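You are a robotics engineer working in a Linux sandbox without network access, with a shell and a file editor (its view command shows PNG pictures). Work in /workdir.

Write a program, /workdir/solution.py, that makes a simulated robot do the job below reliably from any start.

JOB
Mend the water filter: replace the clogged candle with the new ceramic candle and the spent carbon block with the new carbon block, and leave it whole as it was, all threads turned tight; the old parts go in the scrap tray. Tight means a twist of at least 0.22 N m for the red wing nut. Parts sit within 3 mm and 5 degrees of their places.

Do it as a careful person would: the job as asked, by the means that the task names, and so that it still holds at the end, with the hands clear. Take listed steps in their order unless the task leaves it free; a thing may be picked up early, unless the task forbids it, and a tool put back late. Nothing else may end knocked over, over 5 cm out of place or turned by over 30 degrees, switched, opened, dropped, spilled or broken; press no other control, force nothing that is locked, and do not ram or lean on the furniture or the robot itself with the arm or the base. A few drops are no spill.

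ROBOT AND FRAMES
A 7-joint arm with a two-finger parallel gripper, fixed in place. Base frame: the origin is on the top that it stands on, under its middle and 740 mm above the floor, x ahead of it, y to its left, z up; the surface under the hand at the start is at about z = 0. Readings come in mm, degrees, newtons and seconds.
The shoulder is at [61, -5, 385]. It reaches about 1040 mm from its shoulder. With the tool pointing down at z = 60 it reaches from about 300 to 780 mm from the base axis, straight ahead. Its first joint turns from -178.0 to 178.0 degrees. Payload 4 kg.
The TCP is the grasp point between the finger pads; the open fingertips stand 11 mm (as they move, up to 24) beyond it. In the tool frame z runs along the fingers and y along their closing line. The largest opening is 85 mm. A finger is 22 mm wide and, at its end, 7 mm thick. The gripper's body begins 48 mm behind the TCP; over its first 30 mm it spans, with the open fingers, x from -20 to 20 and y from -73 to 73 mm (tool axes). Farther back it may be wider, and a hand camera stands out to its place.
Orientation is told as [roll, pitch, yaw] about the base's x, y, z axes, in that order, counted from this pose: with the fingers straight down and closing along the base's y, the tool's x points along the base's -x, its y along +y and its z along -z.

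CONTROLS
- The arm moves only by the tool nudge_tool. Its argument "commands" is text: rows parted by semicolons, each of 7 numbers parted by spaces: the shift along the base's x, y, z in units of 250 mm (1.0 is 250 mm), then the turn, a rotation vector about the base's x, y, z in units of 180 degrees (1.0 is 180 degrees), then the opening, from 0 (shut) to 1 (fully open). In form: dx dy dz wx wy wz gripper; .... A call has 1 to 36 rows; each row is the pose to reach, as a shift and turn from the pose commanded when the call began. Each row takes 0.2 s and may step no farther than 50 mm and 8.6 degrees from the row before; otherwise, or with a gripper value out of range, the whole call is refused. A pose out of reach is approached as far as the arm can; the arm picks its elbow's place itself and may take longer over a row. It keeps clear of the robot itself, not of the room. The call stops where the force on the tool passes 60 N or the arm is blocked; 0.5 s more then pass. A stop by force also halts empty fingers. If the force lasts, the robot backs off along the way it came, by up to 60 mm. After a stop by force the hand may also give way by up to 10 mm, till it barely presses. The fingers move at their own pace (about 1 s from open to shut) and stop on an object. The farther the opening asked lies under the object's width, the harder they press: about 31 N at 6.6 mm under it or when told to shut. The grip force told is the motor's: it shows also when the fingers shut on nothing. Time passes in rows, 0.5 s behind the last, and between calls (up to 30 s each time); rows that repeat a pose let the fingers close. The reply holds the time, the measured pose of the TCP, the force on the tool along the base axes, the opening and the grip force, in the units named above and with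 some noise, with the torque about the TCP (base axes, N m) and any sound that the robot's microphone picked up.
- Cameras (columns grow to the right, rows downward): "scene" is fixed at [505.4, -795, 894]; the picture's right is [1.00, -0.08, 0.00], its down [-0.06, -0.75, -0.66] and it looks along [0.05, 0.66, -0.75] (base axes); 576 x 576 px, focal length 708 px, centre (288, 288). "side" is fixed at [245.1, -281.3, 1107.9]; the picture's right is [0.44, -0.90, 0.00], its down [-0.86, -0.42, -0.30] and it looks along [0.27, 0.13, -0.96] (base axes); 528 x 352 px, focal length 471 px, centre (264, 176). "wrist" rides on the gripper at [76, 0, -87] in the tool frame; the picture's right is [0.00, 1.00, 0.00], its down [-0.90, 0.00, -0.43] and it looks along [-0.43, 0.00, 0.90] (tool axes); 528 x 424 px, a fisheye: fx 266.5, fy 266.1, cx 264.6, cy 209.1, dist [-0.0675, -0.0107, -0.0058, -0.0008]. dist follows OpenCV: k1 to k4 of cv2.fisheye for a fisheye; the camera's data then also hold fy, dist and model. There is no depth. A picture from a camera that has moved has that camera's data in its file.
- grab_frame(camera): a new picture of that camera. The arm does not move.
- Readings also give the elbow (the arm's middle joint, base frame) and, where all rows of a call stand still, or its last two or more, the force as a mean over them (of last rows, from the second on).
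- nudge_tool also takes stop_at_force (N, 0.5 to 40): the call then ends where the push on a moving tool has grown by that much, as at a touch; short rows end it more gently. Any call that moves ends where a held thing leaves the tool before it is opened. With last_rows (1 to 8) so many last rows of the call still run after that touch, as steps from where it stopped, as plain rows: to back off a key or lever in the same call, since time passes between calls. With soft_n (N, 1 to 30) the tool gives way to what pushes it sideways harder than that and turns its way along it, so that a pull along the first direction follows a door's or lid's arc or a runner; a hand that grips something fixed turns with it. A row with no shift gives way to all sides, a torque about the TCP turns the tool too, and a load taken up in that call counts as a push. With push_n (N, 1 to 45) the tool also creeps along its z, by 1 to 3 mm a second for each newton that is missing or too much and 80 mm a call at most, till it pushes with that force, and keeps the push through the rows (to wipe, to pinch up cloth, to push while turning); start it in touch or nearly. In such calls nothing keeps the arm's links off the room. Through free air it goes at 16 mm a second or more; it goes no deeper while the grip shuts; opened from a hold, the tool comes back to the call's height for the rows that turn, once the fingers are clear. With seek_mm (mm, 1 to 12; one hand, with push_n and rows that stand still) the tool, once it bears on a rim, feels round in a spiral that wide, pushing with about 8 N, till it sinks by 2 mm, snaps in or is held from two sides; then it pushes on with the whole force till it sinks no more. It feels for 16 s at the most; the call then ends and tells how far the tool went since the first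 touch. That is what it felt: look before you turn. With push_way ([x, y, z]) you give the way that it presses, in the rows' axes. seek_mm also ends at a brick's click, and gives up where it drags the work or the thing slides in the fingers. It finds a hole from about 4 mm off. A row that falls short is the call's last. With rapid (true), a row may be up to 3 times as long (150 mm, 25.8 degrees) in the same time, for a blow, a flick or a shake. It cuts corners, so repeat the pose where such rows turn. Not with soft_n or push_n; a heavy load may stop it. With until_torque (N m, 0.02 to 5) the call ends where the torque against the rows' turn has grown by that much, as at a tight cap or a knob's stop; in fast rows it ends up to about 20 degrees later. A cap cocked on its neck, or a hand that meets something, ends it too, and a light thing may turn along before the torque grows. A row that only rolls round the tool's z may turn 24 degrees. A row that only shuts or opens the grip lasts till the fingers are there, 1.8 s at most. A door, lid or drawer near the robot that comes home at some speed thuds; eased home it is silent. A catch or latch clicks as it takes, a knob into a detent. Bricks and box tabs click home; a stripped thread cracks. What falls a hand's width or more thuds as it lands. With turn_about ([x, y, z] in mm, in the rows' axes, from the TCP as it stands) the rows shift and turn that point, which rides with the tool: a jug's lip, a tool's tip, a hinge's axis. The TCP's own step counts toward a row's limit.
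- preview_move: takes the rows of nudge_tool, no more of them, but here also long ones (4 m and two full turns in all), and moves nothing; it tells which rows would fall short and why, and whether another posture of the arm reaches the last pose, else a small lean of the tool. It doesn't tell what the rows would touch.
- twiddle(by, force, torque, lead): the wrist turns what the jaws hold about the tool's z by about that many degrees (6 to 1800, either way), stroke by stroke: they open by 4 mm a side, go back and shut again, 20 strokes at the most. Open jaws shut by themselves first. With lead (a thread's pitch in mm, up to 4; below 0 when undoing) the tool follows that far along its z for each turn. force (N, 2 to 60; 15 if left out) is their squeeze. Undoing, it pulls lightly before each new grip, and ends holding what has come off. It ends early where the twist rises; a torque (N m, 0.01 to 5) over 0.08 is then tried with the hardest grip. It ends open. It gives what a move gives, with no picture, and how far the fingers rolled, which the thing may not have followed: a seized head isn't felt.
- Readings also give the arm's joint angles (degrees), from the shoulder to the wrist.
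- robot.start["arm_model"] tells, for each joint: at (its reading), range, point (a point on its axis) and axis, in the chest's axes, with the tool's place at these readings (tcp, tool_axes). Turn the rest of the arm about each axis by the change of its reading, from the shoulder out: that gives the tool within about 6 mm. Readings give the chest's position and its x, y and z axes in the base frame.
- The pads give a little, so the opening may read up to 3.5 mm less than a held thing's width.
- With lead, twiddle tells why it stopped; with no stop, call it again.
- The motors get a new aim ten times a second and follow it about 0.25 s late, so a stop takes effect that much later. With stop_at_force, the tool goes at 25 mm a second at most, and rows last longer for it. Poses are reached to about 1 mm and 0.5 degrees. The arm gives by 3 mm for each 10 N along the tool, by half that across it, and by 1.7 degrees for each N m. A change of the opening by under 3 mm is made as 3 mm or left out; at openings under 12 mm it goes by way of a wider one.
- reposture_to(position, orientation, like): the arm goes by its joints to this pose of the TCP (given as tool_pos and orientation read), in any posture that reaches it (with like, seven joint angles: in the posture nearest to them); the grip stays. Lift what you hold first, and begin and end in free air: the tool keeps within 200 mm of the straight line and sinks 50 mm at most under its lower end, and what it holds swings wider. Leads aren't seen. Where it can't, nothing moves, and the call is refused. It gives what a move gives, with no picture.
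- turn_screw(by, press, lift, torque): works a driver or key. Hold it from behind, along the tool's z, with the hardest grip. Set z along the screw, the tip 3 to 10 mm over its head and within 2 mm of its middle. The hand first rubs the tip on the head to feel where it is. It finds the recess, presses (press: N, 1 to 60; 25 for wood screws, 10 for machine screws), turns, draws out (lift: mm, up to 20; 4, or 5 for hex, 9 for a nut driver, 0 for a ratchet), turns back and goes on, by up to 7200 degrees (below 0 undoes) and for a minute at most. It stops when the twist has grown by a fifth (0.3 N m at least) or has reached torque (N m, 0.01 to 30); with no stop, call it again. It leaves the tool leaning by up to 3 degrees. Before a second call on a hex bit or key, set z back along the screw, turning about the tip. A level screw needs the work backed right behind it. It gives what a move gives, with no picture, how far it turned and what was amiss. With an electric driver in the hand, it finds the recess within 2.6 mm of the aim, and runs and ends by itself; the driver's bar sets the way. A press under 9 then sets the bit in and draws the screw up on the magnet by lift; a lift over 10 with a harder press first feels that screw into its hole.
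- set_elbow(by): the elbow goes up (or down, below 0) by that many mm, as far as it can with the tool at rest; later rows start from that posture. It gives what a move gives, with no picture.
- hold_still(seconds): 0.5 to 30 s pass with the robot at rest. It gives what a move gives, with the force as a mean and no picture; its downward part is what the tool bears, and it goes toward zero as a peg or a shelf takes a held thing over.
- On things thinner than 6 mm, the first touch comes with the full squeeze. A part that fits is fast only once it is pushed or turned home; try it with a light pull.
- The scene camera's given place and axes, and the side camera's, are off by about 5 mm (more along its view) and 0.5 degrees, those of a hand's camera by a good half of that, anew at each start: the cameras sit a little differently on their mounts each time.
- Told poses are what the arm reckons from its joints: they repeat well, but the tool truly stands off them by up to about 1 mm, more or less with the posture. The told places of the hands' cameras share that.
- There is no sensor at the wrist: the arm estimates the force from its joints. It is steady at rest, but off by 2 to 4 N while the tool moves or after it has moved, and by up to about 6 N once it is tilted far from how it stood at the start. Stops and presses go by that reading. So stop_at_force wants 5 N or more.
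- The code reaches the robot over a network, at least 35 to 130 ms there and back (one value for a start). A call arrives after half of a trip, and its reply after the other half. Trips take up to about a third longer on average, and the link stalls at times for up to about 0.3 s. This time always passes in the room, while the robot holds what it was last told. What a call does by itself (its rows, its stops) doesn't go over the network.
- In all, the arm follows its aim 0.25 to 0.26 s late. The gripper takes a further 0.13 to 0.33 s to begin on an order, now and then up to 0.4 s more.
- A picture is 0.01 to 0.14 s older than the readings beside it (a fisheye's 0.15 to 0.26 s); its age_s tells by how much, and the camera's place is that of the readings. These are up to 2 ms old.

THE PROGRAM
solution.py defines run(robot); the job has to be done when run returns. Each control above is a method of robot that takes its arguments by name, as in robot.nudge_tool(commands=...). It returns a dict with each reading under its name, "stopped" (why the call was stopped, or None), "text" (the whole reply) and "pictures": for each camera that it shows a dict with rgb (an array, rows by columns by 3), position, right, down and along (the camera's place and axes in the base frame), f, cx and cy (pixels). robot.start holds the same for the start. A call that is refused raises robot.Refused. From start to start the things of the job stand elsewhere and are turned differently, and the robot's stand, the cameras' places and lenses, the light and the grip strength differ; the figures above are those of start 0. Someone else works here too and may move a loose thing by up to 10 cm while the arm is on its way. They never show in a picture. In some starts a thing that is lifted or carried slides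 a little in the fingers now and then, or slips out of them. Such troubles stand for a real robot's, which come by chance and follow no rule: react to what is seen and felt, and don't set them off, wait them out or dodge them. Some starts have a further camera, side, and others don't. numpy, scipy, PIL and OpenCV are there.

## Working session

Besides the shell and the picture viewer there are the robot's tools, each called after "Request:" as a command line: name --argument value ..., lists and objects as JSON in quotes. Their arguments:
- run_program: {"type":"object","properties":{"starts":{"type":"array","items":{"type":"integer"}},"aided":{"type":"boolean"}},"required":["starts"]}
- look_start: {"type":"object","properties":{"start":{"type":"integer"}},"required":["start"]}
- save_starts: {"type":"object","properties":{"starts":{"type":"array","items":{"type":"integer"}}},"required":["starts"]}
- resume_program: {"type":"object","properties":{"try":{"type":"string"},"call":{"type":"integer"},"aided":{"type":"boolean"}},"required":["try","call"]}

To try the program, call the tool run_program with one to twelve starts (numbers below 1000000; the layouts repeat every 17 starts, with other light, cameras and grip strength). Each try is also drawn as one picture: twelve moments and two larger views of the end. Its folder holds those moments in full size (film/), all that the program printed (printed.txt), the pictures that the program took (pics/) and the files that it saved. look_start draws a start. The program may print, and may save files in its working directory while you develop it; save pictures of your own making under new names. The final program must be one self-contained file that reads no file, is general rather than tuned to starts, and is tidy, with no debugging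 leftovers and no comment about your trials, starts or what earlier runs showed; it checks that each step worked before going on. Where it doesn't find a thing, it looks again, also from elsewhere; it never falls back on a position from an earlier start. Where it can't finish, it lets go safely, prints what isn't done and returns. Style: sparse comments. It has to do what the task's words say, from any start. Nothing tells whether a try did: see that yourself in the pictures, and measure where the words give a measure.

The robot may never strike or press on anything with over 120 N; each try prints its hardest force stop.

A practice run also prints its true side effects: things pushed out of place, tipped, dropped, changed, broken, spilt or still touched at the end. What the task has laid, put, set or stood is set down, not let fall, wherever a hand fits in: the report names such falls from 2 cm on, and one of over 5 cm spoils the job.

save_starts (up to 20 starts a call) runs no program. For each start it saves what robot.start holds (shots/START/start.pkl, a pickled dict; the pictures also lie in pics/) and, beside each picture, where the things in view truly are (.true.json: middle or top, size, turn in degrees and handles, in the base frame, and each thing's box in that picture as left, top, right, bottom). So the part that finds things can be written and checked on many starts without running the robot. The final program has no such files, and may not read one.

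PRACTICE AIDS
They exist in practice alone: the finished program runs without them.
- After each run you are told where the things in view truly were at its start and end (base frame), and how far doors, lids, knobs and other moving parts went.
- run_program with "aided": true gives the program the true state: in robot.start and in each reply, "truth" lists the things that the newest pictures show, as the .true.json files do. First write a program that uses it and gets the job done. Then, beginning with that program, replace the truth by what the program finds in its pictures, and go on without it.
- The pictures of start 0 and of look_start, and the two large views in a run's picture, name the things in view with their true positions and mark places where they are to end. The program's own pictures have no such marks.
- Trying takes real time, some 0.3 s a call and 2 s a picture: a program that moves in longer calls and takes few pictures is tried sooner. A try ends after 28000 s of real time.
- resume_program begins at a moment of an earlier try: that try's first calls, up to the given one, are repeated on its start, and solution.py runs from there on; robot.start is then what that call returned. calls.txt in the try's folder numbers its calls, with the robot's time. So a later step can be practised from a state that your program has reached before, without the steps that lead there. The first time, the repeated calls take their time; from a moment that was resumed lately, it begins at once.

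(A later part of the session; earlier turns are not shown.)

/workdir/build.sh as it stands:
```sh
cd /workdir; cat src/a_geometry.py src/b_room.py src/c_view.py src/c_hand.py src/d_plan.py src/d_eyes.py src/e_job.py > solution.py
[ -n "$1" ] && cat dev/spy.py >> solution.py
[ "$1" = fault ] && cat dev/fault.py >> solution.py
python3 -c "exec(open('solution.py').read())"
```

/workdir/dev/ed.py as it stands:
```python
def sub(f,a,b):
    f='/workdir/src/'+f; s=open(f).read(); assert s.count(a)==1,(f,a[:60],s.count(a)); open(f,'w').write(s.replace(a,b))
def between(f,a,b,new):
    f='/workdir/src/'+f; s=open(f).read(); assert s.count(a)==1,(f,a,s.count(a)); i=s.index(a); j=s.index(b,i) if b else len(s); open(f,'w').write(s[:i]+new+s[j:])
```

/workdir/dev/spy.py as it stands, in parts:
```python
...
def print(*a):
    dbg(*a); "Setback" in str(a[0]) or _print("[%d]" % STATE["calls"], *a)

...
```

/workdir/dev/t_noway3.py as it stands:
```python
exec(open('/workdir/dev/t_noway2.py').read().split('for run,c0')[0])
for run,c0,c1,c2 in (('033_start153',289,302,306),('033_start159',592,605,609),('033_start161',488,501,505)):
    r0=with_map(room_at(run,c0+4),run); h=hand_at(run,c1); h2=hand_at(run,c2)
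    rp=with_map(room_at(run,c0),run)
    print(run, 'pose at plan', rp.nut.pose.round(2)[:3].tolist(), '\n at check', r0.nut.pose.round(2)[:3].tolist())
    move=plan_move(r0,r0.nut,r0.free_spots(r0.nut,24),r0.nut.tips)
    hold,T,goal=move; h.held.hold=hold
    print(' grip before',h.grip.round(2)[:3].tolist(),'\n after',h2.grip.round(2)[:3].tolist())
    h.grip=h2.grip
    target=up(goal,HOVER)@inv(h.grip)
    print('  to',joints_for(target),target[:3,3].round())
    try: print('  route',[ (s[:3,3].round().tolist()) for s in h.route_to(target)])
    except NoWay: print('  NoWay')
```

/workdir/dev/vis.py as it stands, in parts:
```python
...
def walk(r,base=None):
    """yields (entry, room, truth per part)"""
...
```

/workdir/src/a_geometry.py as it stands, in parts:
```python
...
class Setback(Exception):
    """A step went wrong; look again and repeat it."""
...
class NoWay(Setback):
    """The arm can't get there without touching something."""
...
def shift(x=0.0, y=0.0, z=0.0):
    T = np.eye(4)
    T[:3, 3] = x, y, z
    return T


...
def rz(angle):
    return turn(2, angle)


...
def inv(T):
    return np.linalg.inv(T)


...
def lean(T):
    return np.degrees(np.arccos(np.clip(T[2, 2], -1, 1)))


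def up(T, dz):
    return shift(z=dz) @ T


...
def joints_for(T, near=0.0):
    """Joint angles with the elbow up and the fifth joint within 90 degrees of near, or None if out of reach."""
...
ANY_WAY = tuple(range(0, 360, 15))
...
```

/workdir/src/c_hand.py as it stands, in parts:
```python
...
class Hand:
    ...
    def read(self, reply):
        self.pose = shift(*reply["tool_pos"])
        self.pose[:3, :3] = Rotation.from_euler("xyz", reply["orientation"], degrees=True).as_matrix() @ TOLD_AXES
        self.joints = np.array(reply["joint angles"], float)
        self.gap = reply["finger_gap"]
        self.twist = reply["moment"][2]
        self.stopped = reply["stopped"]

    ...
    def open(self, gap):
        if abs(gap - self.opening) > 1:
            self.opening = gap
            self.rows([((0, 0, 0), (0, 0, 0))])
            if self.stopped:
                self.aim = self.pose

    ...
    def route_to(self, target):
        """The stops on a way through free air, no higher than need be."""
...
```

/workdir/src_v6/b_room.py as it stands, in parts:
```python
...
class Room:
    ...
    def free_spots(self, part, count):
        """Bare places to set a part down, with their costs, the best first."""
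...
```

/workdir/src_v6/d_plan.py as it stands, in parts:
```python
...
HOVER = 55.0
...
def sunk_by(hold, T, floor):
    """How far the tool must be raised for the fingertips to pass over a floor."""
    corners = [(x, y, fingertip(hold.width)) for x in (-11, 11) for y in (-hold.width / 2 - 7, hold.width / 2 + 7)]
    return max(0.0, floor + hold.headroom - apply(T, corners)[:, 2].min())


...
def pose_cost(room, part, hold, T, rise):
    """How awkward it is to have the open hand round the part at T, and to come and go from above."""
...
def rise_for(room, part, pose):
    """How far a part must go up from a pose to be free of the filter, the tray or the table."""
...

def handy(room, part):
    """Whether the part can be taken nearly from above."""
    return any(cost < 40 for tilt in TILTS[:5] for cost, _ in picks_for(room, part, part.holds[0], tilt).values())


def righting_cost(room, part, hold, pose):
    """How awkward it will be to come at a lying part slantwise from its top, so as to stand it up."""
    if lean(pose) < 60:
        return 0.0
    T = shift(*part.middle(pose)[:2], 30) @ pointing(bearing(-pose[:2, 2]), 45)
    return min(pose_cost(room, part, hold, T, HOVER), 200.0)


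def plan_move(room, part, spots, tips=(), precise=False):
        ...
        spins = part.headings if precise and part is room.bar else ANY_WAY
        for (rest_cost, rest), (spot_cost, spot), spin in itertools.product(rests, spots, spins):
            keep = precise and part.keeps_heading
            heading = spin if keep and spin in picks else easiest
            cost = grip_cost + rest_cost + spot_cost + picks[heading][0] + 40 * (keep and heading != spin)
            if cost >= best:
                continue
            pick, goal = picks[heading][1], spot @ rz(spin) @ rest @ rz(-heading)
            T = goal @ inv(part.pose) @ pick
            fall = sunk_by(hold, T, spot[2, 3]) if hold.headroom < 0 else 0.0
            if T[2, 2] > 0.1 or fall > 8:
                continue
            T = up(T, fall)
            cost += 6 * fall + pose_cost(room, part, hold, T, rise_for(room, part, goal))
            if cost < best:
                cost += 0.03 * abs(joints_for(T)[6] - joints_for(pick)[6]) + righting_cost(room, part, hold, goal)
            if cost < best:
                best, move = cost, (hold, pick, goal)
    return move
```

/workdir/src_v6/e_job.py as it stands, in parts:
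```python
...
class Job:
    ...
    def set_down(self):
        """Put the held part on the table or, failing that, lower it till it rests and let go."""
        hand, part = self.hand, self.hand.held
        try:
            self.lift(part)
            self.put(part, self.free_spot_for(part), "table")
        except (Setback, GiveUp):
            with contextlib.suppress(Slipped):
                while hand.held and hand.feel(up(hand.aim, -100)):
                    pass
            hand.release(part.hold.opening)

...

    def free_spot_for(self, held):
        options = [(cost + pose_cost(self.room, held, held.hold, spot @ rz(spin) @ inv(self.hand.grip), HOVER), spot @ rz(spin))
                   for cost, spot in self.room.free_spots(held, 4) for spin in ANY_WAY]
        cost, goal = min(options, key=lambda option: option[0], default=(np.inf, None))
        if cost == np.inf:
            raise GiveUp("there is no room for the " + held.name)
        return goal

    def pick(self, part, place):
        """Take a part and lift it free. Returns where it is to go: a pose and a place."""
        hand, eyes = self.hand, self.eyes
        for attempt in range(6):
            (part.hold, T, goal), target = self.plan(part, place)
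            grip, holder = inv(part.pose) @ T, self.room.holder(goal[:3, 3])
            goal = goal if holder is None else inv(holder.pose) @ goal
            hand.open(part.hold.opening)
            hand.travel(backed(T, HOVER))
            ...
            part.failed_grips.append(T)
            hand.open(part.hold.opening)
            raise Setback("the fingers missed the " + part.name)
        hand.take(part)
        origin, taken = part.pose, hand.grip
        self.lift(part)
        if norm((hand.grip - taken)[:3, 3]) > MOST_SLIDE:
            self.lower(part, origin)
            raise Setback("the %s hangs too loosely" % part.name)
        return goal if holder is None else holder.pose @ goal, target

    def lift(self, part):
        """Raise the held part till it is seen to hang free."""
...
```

```bash
cd /workdir && python3 - <<'EOF'
exec(open('dev/ed.py').read())
sub('d_plan.py','''def handy(room, part):''','''def put_cost(room, part, hold, T, goal, start):
    """How awkward it is to set a part down at goal with the tool at T, coming from the joint angles start."""
    fall = sunk_by(hold, T, 0.0) if hold.headroom < 0 else 0.0
    if T[2, 2] > 0.1 or fall > 8:
        return np.inf
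    cost = 6 * fall + pose_cost(room, part, hold, up(T, fall), rise_for(room, part, goal))
    if cost == np.inf:
        return cost
    turns = np.abs(joints_for(up(T, fall)) - start)
    return cost + 0.03 * turns[6] + 2 * max(turns[5] - 80, 0)


def handy(room, part):''')
between('d_plan.py','''            T = goal @ inv(part.pose) @ pick
''','''            if cost < best:
                best, move''','''            cost += put_cost(room, part, hold, goal @ inv(part.pose) @ pick, goal, joints_for(pick))
            if cost < best:
                cost += righting_cost(room, part, hold, goal)
''')
between('e_job.py','    def free_spot_for(self, held):','    def pick(self','''    def free_spot_for(self, held, rest=np.eye(4)):
        """The handiest place on the table for the held part, as it sits in the fingers."""
        goals = [(cost, spot @ rz(spin) @ rest) for cost, spot in self.room.free_spots(held, 6) for spin in ANY_WAY]
        cost, goal = min(((cost + self.put_cost(goal), goal) for cost, goal in goals), key=lambda option: option[0], default=(np.inf, None))
        if cost == np.inf:
            raise NoWay("there is no room for the " + held.name)
        return goal

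    def put_cost(self, goal):
        hand = self.hand
        return put_cost(self.room, hand.held, hand.held.hold, goal @ inv(hand.grip), goal, hand.joints)

''')
sub('e_job.py','''            raise Setback("the %s hangs too loosely" % part.name)
''','''            raise Setback("the %s hangs too loosely" % part.name)
        if target == "table" and joints_for(up(goal, HOVER) @ inv(hand.grip)) is None:
            goal = self.free_spot_for(part, shift(*-goal[:2, 3]) @ goal)
''')
sub('e_job.py','''        except (Setback, GiveUp):
            with contextlib.suppress(Slipped):''','''        except Setback:
            with contextlib.suppress(Slipped):''')
EOF
sh build.sh dev && cat >> dev/t_noway3.py <<'EOF'
    job=Job.__new__(Job); job.room=h.room; job.hand=h
    try:
        g=job.free_spot_for(h.held, shift(*-goal[:2,3])@goal); target=up(g,HOVER)@inv(h.grip)
        print('  new goal',g[:3,3].round(),lean(g),joints_for(target).round(),[ (s[:3,3].round().tolist()) for s in h.route_to(target)])
    except NoWay as e: print('  ',e)
EOF
python3 dev/t_noway3.py | grep -v "grip\|after\|at check"; python3 dev/t_noway2.py | grep -v "^ \[" | tail -8
```

```text
033_start153 pose at plan [[0.37, 0.52, 0.77, 533.83], [0.93, -0.21, -0.31, -272.62], [0.0, 0.83, -0.56, 11.23]] 
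  to None [ 519. -317.   71.]
  NoWay
   there is no room for the wing nut
033_start159 pose at plan [[-0.63, 0.44, 0.65, 519.91], [0.78, 0.35, 0.52, -418.74], [0.0, 0.83, -0.56, 11.23]] 
  to None [ 514. -435.   76.]
  NoWay
  new goal [ 520. -420.    5.] 40.00000000000001 [-60.  80.   0.  37. -35.  85. -58.] [[531.0, -410.0, 106.0], [482.0, -384.0, 106.0], [515.0, -429.0, 76.0]]
033_start161 pose at plan [[-0.54, 0.47, 0.7, 450.12], [0.84, 0.3, 0.45, -494.77], [0.0, 0.83, -0.56, 11.23]] 
  to None [ 431. -512.   76.]
  NoWay
  new goal [ 440. -500.    5.] 40.00000000000001 [-71.  78.   0.  43. -37.  80. -58.] [[410.0, -450.0, 106.0], [433.0, -507.0, 106.0], [433.0, -507.0, 76.0]]
   line [ 428. -512.   77.]
033_start160 hold 60/64 tool 55(y0.00)->40 ends 0 at [420.0, -480.0, 0.0]
  from [-95.  64.  -1. 120.  76. -55.   5.] to [-73.  61.   0.  92. -71.  41. -44.] [ 405. -481.   72.]
  route [[125.0, -571.0, 92.0], [405.0, -481.0, 172.0], [405.0, -481.0, 72.0]]
  ends [[205.  61. 196.  65.  46.  64.  56.  73. 230. 295. 445. 736.  51.]
   swing [ 125. -571.   92.] [-84.  49.   0. 109.  11.  -4. -33.]
   swing [ 405. -481.  172.] [-73.  49.   0.  93. -61.  45. -57.]
   line [ 405. -481.   72.]
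```

```bash
cd /workdir && python3 - <<'EOF'
exec(open('dev/ed.py').read())
sub('e_job.py','''@ inv(hand.grip)) is None:
            goal = ''','''@ inv(hand.grip)) is None:
            part.failed_grips.append(T)
            goal = ''')
between('e_job.py','    def free_spot_for(self, held, rest','    def pick(self','''    def free_spot_for(self, held, rest=np.eye(4)):
        """The handiest place on the table for the held part, as it sits in the fingers."""
        hand, best, place = self.hand, np.inf, None
        for (cost, spot), spin in itertools.product(self.room.free_spots(held, 6), ANY_WAY):
            goal = spot @ rz(spin) @ rest
            cost += put_cost(self.room, held, held.hold, goal @ inv(hand.grip), goal, hand.joints)
            if cost < best:
                best, place = cost, goal
        if place is None:
            raise NoWay("there is no room for the " + held.name)
        return place

''')
EOF
sh build.sh; cat src/c_view.py
```

```text
# ---------------------------------------------------------------- pictures

EDGE_WAYS = 12


def ramp(x, low, high):
    return np.clip((x - low) / (high - low), 0, 1)


def blur(image, sigma):
    return cv2.GaussianBlur(image, (0, 0), sigma)


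def pick_out(image, at):
    """Values of a picture at any array of pixel places; zero outside it."""
    return map_coordinates(image, [at[..., 1], at[..., 0]], order=1, output=float)


def as_bytes(shares):
    return np.round(255 * shares).astype(np.uint8)


def colour_maps(rgb):
    """How much each pixel looks like each material. Colours are told relative to the table's wood."""
    r, g, b = np.moveaxis(blur(rgb, 0.7) + 4, -1, 0)
    red, yellow = np.log(r / g), np.log(g / b)
    likely = (red > 0.17) & (red < 0.45) & (yellow > 0.33) & (yellow < 0.6) & (g > 70) & (r < 250)
    wood = [np.median(c[likely]) for c in (red, yellow, g)] if likely.sum() > 500 else [0.26, 0.44, 135.0]
    red, yellow, light = red - wood[0], yellow - wood[1], g / wood[2]
    red = np.where(r > 252, np.maximum(red, np.minimum(0.6 * yellow + 0.08, 0)), red)
    grey = ramp(red, -0.45, -0.35) * ramp(yellow, -0.65, -0.55)
    return {
        "wood": ramp(np.abs(red), 0.11, 0.07) * ramp(np.abs(yellow), 0.15, 0.09) * ramp(light, 0.38, 0.5),
        "pale": ramp(red + yellow, -0.12, -0.25) * grey * ramp(light, 0.6, 0.8),
        "grey": ramp(red + yellow, -0.08, -0.2) * grey * ramp(light, 0.25, 0.4),
        "glass": ramp(red, -0.05, -0.09) * ramp(red, -0.24, -0.17) * ramp(yellow, -0.3, -0.2) * ramp(light, 0.5, 0.7),
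        "dark": ramp(light, 0.55, 0.38) * ramp(red, 0.2, 0.1) * grey,
        "brown": ramp(light, 0.85, 0.65) * ramp(red, 0.02, 0.1) * ramp(red, 0.6, 0.45) * ramp(yellow, -0.25, -0.15),
        "blue": ramp(yellow, -0.45, -0.62) * ramp(red, -0.25, -0.4),
        "green": ramp(red, -0.35, -0.5) * ramp(yellow, -0.4, -0.25),
        "red": ramp(red - 0.6 * yellow, 0.4, 0.6) * ramp(red, 0.3, 0.45),
        "orange": ramp(red, 0.17, 0.3) * ramp(yellow, -0.08, 0.02) * ramp(light, 0.25, 0.35)}


def edge_maps(rgb):
    """Two maps of squared gradients, which together tell the strength of edges in any direction."""
    image = blur(rgb, 0.8)
    grey = image.mean(axis=2, keepdims=True)
    image = np.dstack([grey, 1.6 * (image - grey)])
    gain = 160 / (blur(grey[..., 0], 3) + 30)
    gx, gy = (gain[..., None] * cv2.Scharr(image, -1, dx, 1 - dx, scale=1 / 32) for dx in (1, 0))
    return (gx * gx - gy * gy).sum(axis=2), 2 * (gx * gy).sum(axis=2)


def edge_strength(gradients, nx, ny):
    return np.sqrt(np.maximum(gradients[0] * (nx * nx - ny * ny) + gradients[1] * (2 * nx * ny), 0))


def way_of(normals):
    return np.round(np.arctan2(normals[..., 1], normals[..., 0]) * EDGE_WAYS / np.pi).astype(int) % EDGE_WAYS


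def firm(edge):
    return ramp(edge, 1.5, 7.0)


class View:
    """A picture with its camera, taken with the tool at a pose and its fingers at a gap."""

    def __init__(self, picture, tool, gap, mount=np.eye(4)):
        self.lens, self.fixed = picture, "dist" not in picture
        balls = hand_balls(gap)
        balls = balls if self.fixed else balls[balls[:, 2] > -80]
        self.hand = np.column_stack([apply(tool, balls[:, :3]), balls[:, 3] + 1.5])
        self.told = shift(*picture["position"])
        axes = np.column_stack([picture["right"], picture["down"], picture["along"]])
        self.told[:3, :3] = Rotation.from_matrix(axes).as_matrix()
        self.mount(mount)
        rgb = np.asarray(picture["rgb"], np.float32)
        self.maps = {name: as_bytes(shares) for name, shares in colour_maps(rgb).items()}
        self.gradients = edge_maps(rgb)
        edges = (firm(edge_strength(self.gradients, nx, ny)) for nx, ny, _ in circle(1, 0, sides=2 * EDGE_WAYS).tolist()[:EDGE_WAYS])
        self.wide_edges = np.array([as_bytes(blur(cv2.dilate(edge, disc(1)), 1.0)) for edge in edges])
        self.lit = np.ones(rgb.shape[:2], np.uint8)
        if not self.fixed:
            v, u = np.indices(rgb.shape[:2])
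            self.lit *= np.hypot(u - picture["cx"], v - picture["cy"]) < 0.94 * picture["f"]
        self.unhidden = self.lit.copy()
        sizes = 1.15 * picture["f"] * self.hand[:, 3] / norm(self.hand[:, :3] - self.position)
        for (u, v), size in zip(np.clip(self.project(self.hand[:, :3]), -1e4, 1e4), sizes):
            cv2.circle(self.unhidden, (int(u), int(v)), int(size) + 2, 0, -1)

    def mount(self, offset):
        """Set how far the hand's camera stands off its told pose."""
        self.camera = self.told if self.fixed else self.told @ offset
        self.position = self.camera[:3, 3]

    def project(self, points, nudge=np.eye(4)):
        lens = self.lens
        x, y, z = np.moveaxis(apply(inv(self.camera @ nudge), points), -1, 0)
        if self.fixed:
            scale = 1 / np.maximum(z, 1e-3)
        else:
            r = np.maximum(np.hypot(x, y), 1e-9)
            t = np.minimum(np.arctan2(r, z), 1.35)
            scale = t * np.polyval([*lens["dist"][::-1], 1], t * t) / r
        return np.stack([lens["cx"] + lens["f"] * scale * x, lens["cy"] + lens.get("fy", lens["f"]) * scale * y], axis=-1)

    def sample(self, name, points):
        return pick_out(self.maps[name], self.project(points)) / 255

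    def uncovered(self, things):
        """The pixels that show neither the hand nor one of some things."""
        mask = np.ones_like(self.unhidden)
        for thing in things:
            at = np.clip(self.project(apply(thing.pose, thing.edges["point"])), -1e4, 1e4)
            cv2.fillConvexPoly(mask, cv2.convexHull(at.astype(np.int32)), 0)
        return cv2.erode(mask, disc(2)) * self.unhidden

    def sees(self, points, screens):
        """Which points lie in the picture, hidden neither by the hand nor by screens: (thing, pose, margin)."""
        rays, far = unit(self.position - points), norm(self.position - points)
        seen = pick_out(self.lit, self.project(points)) > 0.99
        to_balls = self.hand[:, :3] - points[:, None]
        along = np.clip(np.einsum("nbi,ni->nb", to_balls, rays), 0, None)
        seen &= np.all(norm(to_balls - along[..., None] * rays[:, None]) > self.hand[:, 3], axis=1)
        steps = np.minimum(np.arange(4.0, 260.0, 6.0), far[:, None])
        way = (points[:, None] + steps[..., None] * rays[:, None]).reshape(-1, 3)
        for thing, pose, margin in screens:
            seen &= distance_to(thing.screen, apply(inv(pose), way)).reshape(steps.shape).min(axis=1) > margin
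        return seen


# ---------------------------------------------------------------- fitting outlines

def nudge(step):
    """A small motion from three shifts and three turns."""
    T = shift(*step[:3])
    T[:3, :3] = Rotation.from_rotvec(step[3:], degrees=True).as_matrix()
    return T


class Outline:
    """The edges that a thing at a pose shows in a view."""

    def __init__(self, view, thing, pose, others):
        edges = thing.edges
        eye = apply(inv(pose), view.position) - edges["point"]
        front = np.einsum("nfi,ni->nf", edges["faces"], eye) > 0
        edges = edges[(front[:, 0] != front[:, 1]) | (edges["marked"] & front[:, 0])]
        screens = [(thing, pose, -2.5)] + [(other, other.pose, 0.5) for other in others]
        edges = edges[view.sees(apply(pose, edges["point"]), screens)]
        self.view, self.points, self.tangents, self.colours = view, edges["point"], edges["tangent"], edges["colour"]

    def pixels(self, poses):
        """Places and normals in the picture, for one pose or a stack of them."""
        axes = np.swapaxes(poses[..., :3, :3], -1, -2)
        points = self.points @ axes + poses[..., None, :3, 3]
        at = self.view.project(points)
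        along = unit(self.view.project(points + self.tangents @ axes) - at)
        return at, np.stack([-along[..., 1], along[..., 0]], axis=-1)

    def tint(self, at, normals):
        """How well the colour beside each place suits its edge."""
        suits = np.ones(at.shape[:-1])
        for name in set(self.colours) - {"any"}:
            mine, image = self.colours == name, self.view.maps[name]
            a, b = (pick_out(image, at[..., mine, :] + side * normals[..., mine, :]) / 255 for side in (-2.2, 2.2))
            suits[..., mine] = 0.25 + 0.75 * np.maximum(a, b) * (1 - 0.6 * np.minimum(a, b))
        return suits

    def support(self, poses):
        """For each pose, how much of the outline lies on edges of the right colour."""
        at, normals = self.pixels(poses)
        maps = self.view.wide_edges
        u, v = (np.clip(np.round(at[..., k]).astype(int), 0, maps.shape[2 - k] - 1) for k in (0, 1))
        return (maps[way_of(normals), v, u] * self.tint(at, normals)).sum(axis=-1) / 255

    def match(self, pose, reach):
        """The likeliest edge across each point: its place, its normal and its weight."""
        at, normals = self.pixels(pose)
        steps = np.arange(-2.5 * reach - 1, 2.5 * reach + 1.01, 0.5)
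        places = at + steps[:, None, None] * normals
        edge = edge_strength([pick_out(image, places) for image in self.view.gradients], *normals.T)
        before, here, after = edge[:-2], edge[1:-1], edge[2:]
        weight = (here >= before) * (here > after) * firm(here) * (here / (here + 5)) ** 0.5
        weight = weight * self.tint(places[1:-1], np.broadcast_to(normals, places[1:-1].shape))
        best = np.argmax(weight * np.exp(-0.5 * (steps[1:-1, None] / reach) ** 2), axis=0), np.arange(len(at))
        bend = np.minimum(before[best] - 2 * here[best] + after[best], -1e-6)
        offset = steps[1:-1][best[0]] + np.clip(0.25 * (before[best] - after[best]) / bend, -0.5, 0.5)
        return at + offset[:, None] * normals, normals, weight[best]


def fit(views, thing, pose, others, frame, slack, mount_slack=np.zeros(6), reaches=(3, 2, 1.5, 1.2, 1.2)):
    """Pull a pose onto the edges in the views.

    slack tells how far it may be off in each of the six ways of frame; mount_slack the same for the camera.
    Returns the pose, the camera's motion and the share of the outline that was found, in its weakest direction.
    """
    slack = np.concatenate([slack, mount_slack])
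    ways, step = np.diag(slack)[slack > 0], np.zeros(np.count_nonzero(slack))

    def state(step):
        move = step @ ways
        return frame @ nudge(move[:6]) @ inv(frame) @ pose, nudge(move[6:])

    for reach in reaches:
        now, camera = state(step)
        moved = [copy.copy(view) for view in views]
        for view in moved:
            view.mount(inv(view.told) @ view.camera @ camera)
        outlines = [Outline(view, thing, now, others) for view in moved]
        found = [(o, *o.match(now, reach)) for o in outlines if len(o.points)]
        if not found:
            return pose, np.eye(4), 0.0

        def misses(step):
            T, C = state(step)
            return np.concatenate([((o.view.project(apply(T, o.points), inv(camera) @ C) - at) * normals).sum(axis=1)
                                   for o, at, normals, _ in found])

        miss, trust = misses(step), np.concatenate([weight for *_, weight in found])
        J = np.column_stack([(misses(step + 0.01 * d) - miss) / 0.01 for d in np.eye(len(step))])
        left = miss
        for scale in (reach, 0.6 * reach, 0.5 * reach):
            weight = trust / (1 + (left / scale) ** 2)
            change = -np.linalg.solve(J.T * weight @ J + np.eye(len(step)), J.T * weight @ miss + step)
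            left = miss + J @ change
        step = step + change
    across = (np.concatenate([normals for _, _, normals, _ in found]) @ circle(1, 0)[:18, :2].T) ** 4
    return (*state(step), np.min(trust * np.exp(-(left / 1.5) ** 2) @ across / (across.sum(axis=0) + 1)))


# ---------------------------------------------------------------- searching

SEARCH_CELL = 5.0


def marks_at(thing, pose):
    """Where which colour speaks for or against a thing at a pose: (colour, point, weight)."""
    ways = circle(1, 0, sides=12)
    outline = apply(pose, thing.edges["point"]) * (1, 1, 0)
    ring = outline[np.argmax(outline @ ways.T, axis=0)] + 16 * ways
    return ([(colour, apply(pose, point), 1 / len(thing.marks)) for colour, point in thing.marks]
            + [(thing.marks[0][0], point, -0.8 / len(ring)) for point in ring] + [("wood", point, 0.2 / len(ring)) for point in ring])


def colour_search(views, thing, known, toll):
    """For each way of lying, the poses on the table where the colours suit a thing best, less a toll by place."""
    grid = np.moveaxis(np.mgrid[-550:1150:SEARCH_CELL, -1050:1050:SEARCH_CELL, :1][..., 0], 0, -1)
    masks = [view.uncovered(known) for view in views]

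    @functools.cache
    def plane(colour, z):
        sums = np.zeros(grid.shape[:2] + (2,), np.float32)
        for view, mask in zip(views, masks):
            at = cv2.resize(view.project(grid[:-1:2, :-1:2] + (SEARCH_CELL / 2, SEARCH_CELL / 2, z)), grid.shape[1::-1])
            sums += cv2.remap(np.dstack([view.maps[colour] * mask, 255 * mask]), np.float32(at), None, cv2.INTER_LINEAR)
        return sums[..., 0] / (sums[..., 1] + 100)

    def score(pose):
        cells = [(colour, np.round(point / SEARCH_CELL).astype(int), weight) for colour, point, weight in marks_at(thing, pose)]
        return sum(weight * np.roll(plane(colour, z * SEARCH_CELL), (-i, -j), (0, 1)) for colour, (i, j, z), weight in cells).ravel()

    points, found = grid.reshape(-1, 3), []
    tolls = toll(points)
    for rest in thing.rests()[:2]:
        turns = [0] if thing.is_round and lean(rest) < 20 else range(0, 360, 10)
        scores = np.array([score(rz(a) @ rest) for a in turns])
        cost = tolls - scores.max(axis=0)
        found += [shift(*points[i]) @ rz(turns[np.argmax(scores[:, i])]) @ rest for i in lowest_apart(cost, points, 35, 6)]
    return found


def colour_share(views, thing, pose, others):
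    """How well the marks of a thing that are in sight show their colours."""
    colours, points = zip(*thing.marks)
    points, screens = apply(pose, points), [(other, other.pose, 0.5) for other in others]
    values = [view.sample(colours[k], points[k:k + 1])[0] for view in views for k in np.flatnonzero(view.sees(points, screens))]
    return np.mean(values) if values else 0.0


def align(views, thing, pose, others, frame, ways, slack):
    """Try poses on a grid along some of the six ways of frame, and fit the best. Returns it and its share."""
    step = max(min(norm(view.position - thing.middle(pose)) for view in views) / 130, 1.2)
    size = norm(apply(inv(frame) @ pose, thing.edges["point"])).max()
    grids = [[0] if way not in ways else step * np.arange(-6, 7) if way < 3 else np.degrees(step / size) * np.arange(-4, 5)
             for way in range(6)]
    moves = np.array(list(itertools.product(*grids)), float)
    trials = frame @ stack(Rotation.from_rotvec(moves[:, 3:], degrees=True), moves[:, :3]) @ inv(frame) @ pose
    support = sum(Outline(view, thing, pose, others).support(trials) for view in views)
    best = trials[np.argmax((support + 1) * (1 - 0.01 * norm(moves[:, :3]) / step))]
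    pose, _, share = fit(views, thing, best, others, best @ inv(pose) @ frame, slack)
    return pose, share


def align_flat(views, thing, pose, others):
    """Align a thing that rests on something level."""
    turns = not (thing.is_round and lean(pose) < 20)
    return align(views, thing, pose, others, shift(*thing.middle(pose)), (0, 1, 5) if turns else (0, 1), [3, 3, 0, 0, 0, 4 * turns])


def rating_of(views, room, thing, pose, share):
    return 0.0 if room.taken_by_twin(thing, pose) else share * ramp(colour_share(views, thing, pose, room.things([thing])), 0, 0.2)


def rate(views, room, thing, pose):
    """Align a resting thing. Returns how well it then suits the views, and its pose."""
    pose, share = align_flat(views, thing, pose, room.things([thing]))
    return rating_of(views, room, thing, pose, share), pose


def best_of(rated):
    return max(rated, key=lambda item: item[0])


def rate_held(views, room, part, tool):
    """Align a part between the pads, where it may have slid down or swivelled. Returns its share and its pose."""
    others, spin = room.things([part]), 0 if part.is_round else 3
    frame = tool @ shift(z=part.hold.reach) @ ry(bearing(-tool[2, [2, 0]]))
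    starts = [shift(*frame[:3, 2] * slide) @ part.pose @ rz(angle) for slide in part.slides for angle in part.spins]
    fits = [align(views, part, T, others, frame, (0, 2), [2, 0.5, 4, 0, 0, spin]) for T in starts]
    pose, share = max(fits, key=lambda found: found[1] - 0.003 * norm((found[0] - part.pose)[:3, 3]))
    swivelled, better = align(views, part, pose, others, frame, (0, 2, 4), [2, 0.5, 4, 0, 2, spin])
    return (better, swivelled) if better > share + 0.1 else (share, pose)


def guesses(views, room, thing):
    """The likeliest poses of a thing anywhere on the table, in the tray or in the filter, the best first."""
    others, is_part = room.things([thing]), thing in room.parts
    views = [view for view in views if not (is_part and view.fixed)]
    if not views:
        return []

    def toll(points):
        away = 0 if thing.pose is None else norm((points - thing.middle())[..., :2])
        return 0.6 * is_part * ramp(map_value(room.to_edge, points), 20, -50) + 0.2 * ramp(away, 120, 500)

    def taken(points):
        return np.min([other.distance(points + (0, 0, 20)) for other in others], axis=0) < 5

    poses = colour_search(views, thing, room.things([thing, room.stand, room.tray]), lambda points: toll(points) + taken(points))
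    poses += [thing.turned(T, ry(180)) for T in poses if lean(T) > 45]
    if thing.pose is not None:
        poses.append(shift(*thing.pose[:2, 3]) @ rz(bearing(thing.pose[:2, 0])))
    if is_part:
        poses = [up(T, TRAY_FLOOR * (room.holder(thing.middle(T)) is room.tray)) for T in poses] + room.perches(thing)
    rated = [rate(views, room, thing, T) for T in poses]
    worth = [rating * (0.5 + colour_share(views, thing, T, others)) * (1 - toll(thing.middle(T)[None])[0]) for rating, T in rated]
    cost = np.where(np.greater(worth, 0.05), np.negative(worth), np.inf)
    return [rated[i][1] for i in lowest_apart(cost, np.array([thing.middle(T) for _, T in rated]), 15, 3)]


# ---------------------------------------------------------------- parts that lie anyhow

def radius_of(part):
    return norm(part.edges["point"] - (0, 0, part.height / 2)).max()


def jolted(rng, part, poses, spread):
    """Each pose shifted and turned at random, so that the part's ends move by about spread."""
    turns, shifts = rng.normal(size=(2, len(poses), 3)) * spread
    return part.turned(poses, stack(Rotation.from_rotvec(turns / radius_of(part)), shifts))


def tumbled_poses(rng, views, room, part, near):
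    """Poses in any attitude near a point, in which a part touches something and its marks show their colours."""
    others = room.things([part, room.stand])
    maps = {colour: [view.maps[colour] * view.uncovered([t for t in others if t.marks[0][0] == colour]) / 255 for view in views]
            for colour in dict(part.marks)}

    def shown(colour, points):
        return np.array([pick_out(image, view.project(points)) for view, image in zip(views, maps[colour])])

    def score(poses):
        clear = room.clearances(poses, part.balls(), [part]).min(axis=0)
        colours = [shown(colour, poses[:, :3, :3] @ point + poses[:, :3, 3]) for colour, point in part.marks]
        return np.mean(colours, axis=(0, 1)) - 0.01 * np.maximum(np.abs(clear + 4) - 6, 0)

    points = rng.uniform((-110, -110, 0), (110, 110, 250), (200000, 3)) + near * (1, 1, 0)
    weights = {colour: np.prod(shown(colour, points) + 0.01, axis=0) for colour in maps}
    count = 30000 // len(part.marks)
    poses = np.concatenate([stack(Rotation.random(count, rng), rng.choice(points, count, p=weights[colour] / weights[colour].sum()))
                            @ inv(shift(*point)) for colour, point in part.marks])
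    scores = score(poses)
    for spread in np.geomspace(0.15, 0.03, 10) * radius_of(part):
        kept = np.argsort(-scores)[:3000]
        trials = jolted(rng, part, poses[kept], spread)
        new = score(trials)
        poses, scores = np.where((new > scores[kept])[:, None, None], trials, poses[kept]), np.maximum(new, scores[kept])
    ends = np.hstack([poses[:, :3, 3], poses[:, :3, 3] + poses[:, :3, 2] * part.height])
    return poses[lowest_apart(-scores, ends, 0.45 * radius_of(part), 18)]


def rate_free(rng, views, room, part, pose):
    """Align a part in all six ways. Returns how well it then suits the views, and its pose."""
    for spread in (4, 2.5, 1.5):
        trials = jolted(rng, part, np.tile(pose, (300, 1, 1)), spread * np.linspace(0, 1, 300)[:, None] ** 0.3)
        pose = trials[np.argmax(sum(Outline(view, part, pose, []).support(trials) for view in views))]
    slack = [4, 4, 4, 8, 8, 0 if part.is_round else 8]
    pose, _, share = fit(views, part, pose, room.things([part]), pose @ shift(z=part.height / 2), slack)
    return rating_of(views, room, part, pose, share), pose


def locate(views, room, part, guess):
    """The rating and the pose of a part near a guess. A level rest or its seat is preferred to an odd pose."""
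    rng = np.random.default_rng(0)
    rated = [rate_free(rng, views, room, part, T) for T in tumbled_poses(rng, views, room, part, part.middle(guess))]
    for _ in range(2):
        pose = best_of(rated)[1]
        rated += [rate_free(rng, views, room, part, part.turned(pose, rx(roll))) for roll in (0, 0, 45, -45, 90, -90, 180)]
    rating, pose = best_of(rated)
    if part is room.bar and lean(pose) > 90:
        pose = part.turned(pose, rx(180))
    plain = best_of([rate(views, room, part, T) for T in [guess] + room.rests_near(part, pose) + room.perches(part)])
    return plain if plain[0] > rating - 0.08 else (rating, pose)
```

```bash
cd /workdir && sh build.sh && python3 - <<'EOF'
import ast,re,collections
s=open('solution.py').read(); t=ast.parse(s)
words=collections.Counter(re.findall(r'[A-Za-z_]\w*',s))
names=set()
for n in ast.walk(t):
    if isinstance(n,(ast.FunctionDef,ast.ClassDef)): names.add(n.name)
    if isinstance(n,ast.Name) and isinstance(n.ctx,ast.Store): names.add(n.id)
    if isinstance(n,ast.Attribute) and isinstance(n.ctx,ast.Store): names.add(n.attr)
    if isinstance(n,ast.arg): names.add(n.arg)
print([n for n in names if words[n]<2])
for f in ast.walk(t):
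    if isinstance(f,ast.FunctionDef):
        st={n.id for n in ast.walk(f) if isinstance(n,ast.Name) and isinstance(n.ctx,ast.Store)}|{a.arg for a in f.args.args}
        ld={n.id for n in ast.walk(f) if isinstance(n,ast.Name) and isinstance(n.ctx,ast.Load)}
        if st-ld-{'_','self'}: print(f.name,st-ld-{'_','self'})
print(max(len(l) for l in s.split('\n')), sum(len(l)>130 for l in s.split('\n')))
EOF
grep -n "#" solution.py; sh build.sh dev
```

```text
['run']
135 9
34:# ---------------------------------------------------------------- poses
105:# ---------------------------------------------------------------- arm
156:# ---------------------------------------------------------------- things
416:# ---------------------------------------------------------------- the room
577:# ---------------------------------------------------------------- pictures
710:# ---------------------------------------------------------------- fitting outlines
810:# ---------------------------------------------------------------- searching
930:# ---------------------------------------------------------------- parts that lie anyhow
995:# ---------------------------------------------------------------- moving
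1139:                goal = q if usual is None else goal + q - usual  # a straight move keeps the elbow's swing
1233:# ---------------------------------------------------------------- choosing grips
1357:# ---------------------------------------------------------------- looking
1527:# ---------------------------------------------------------------- the job
```

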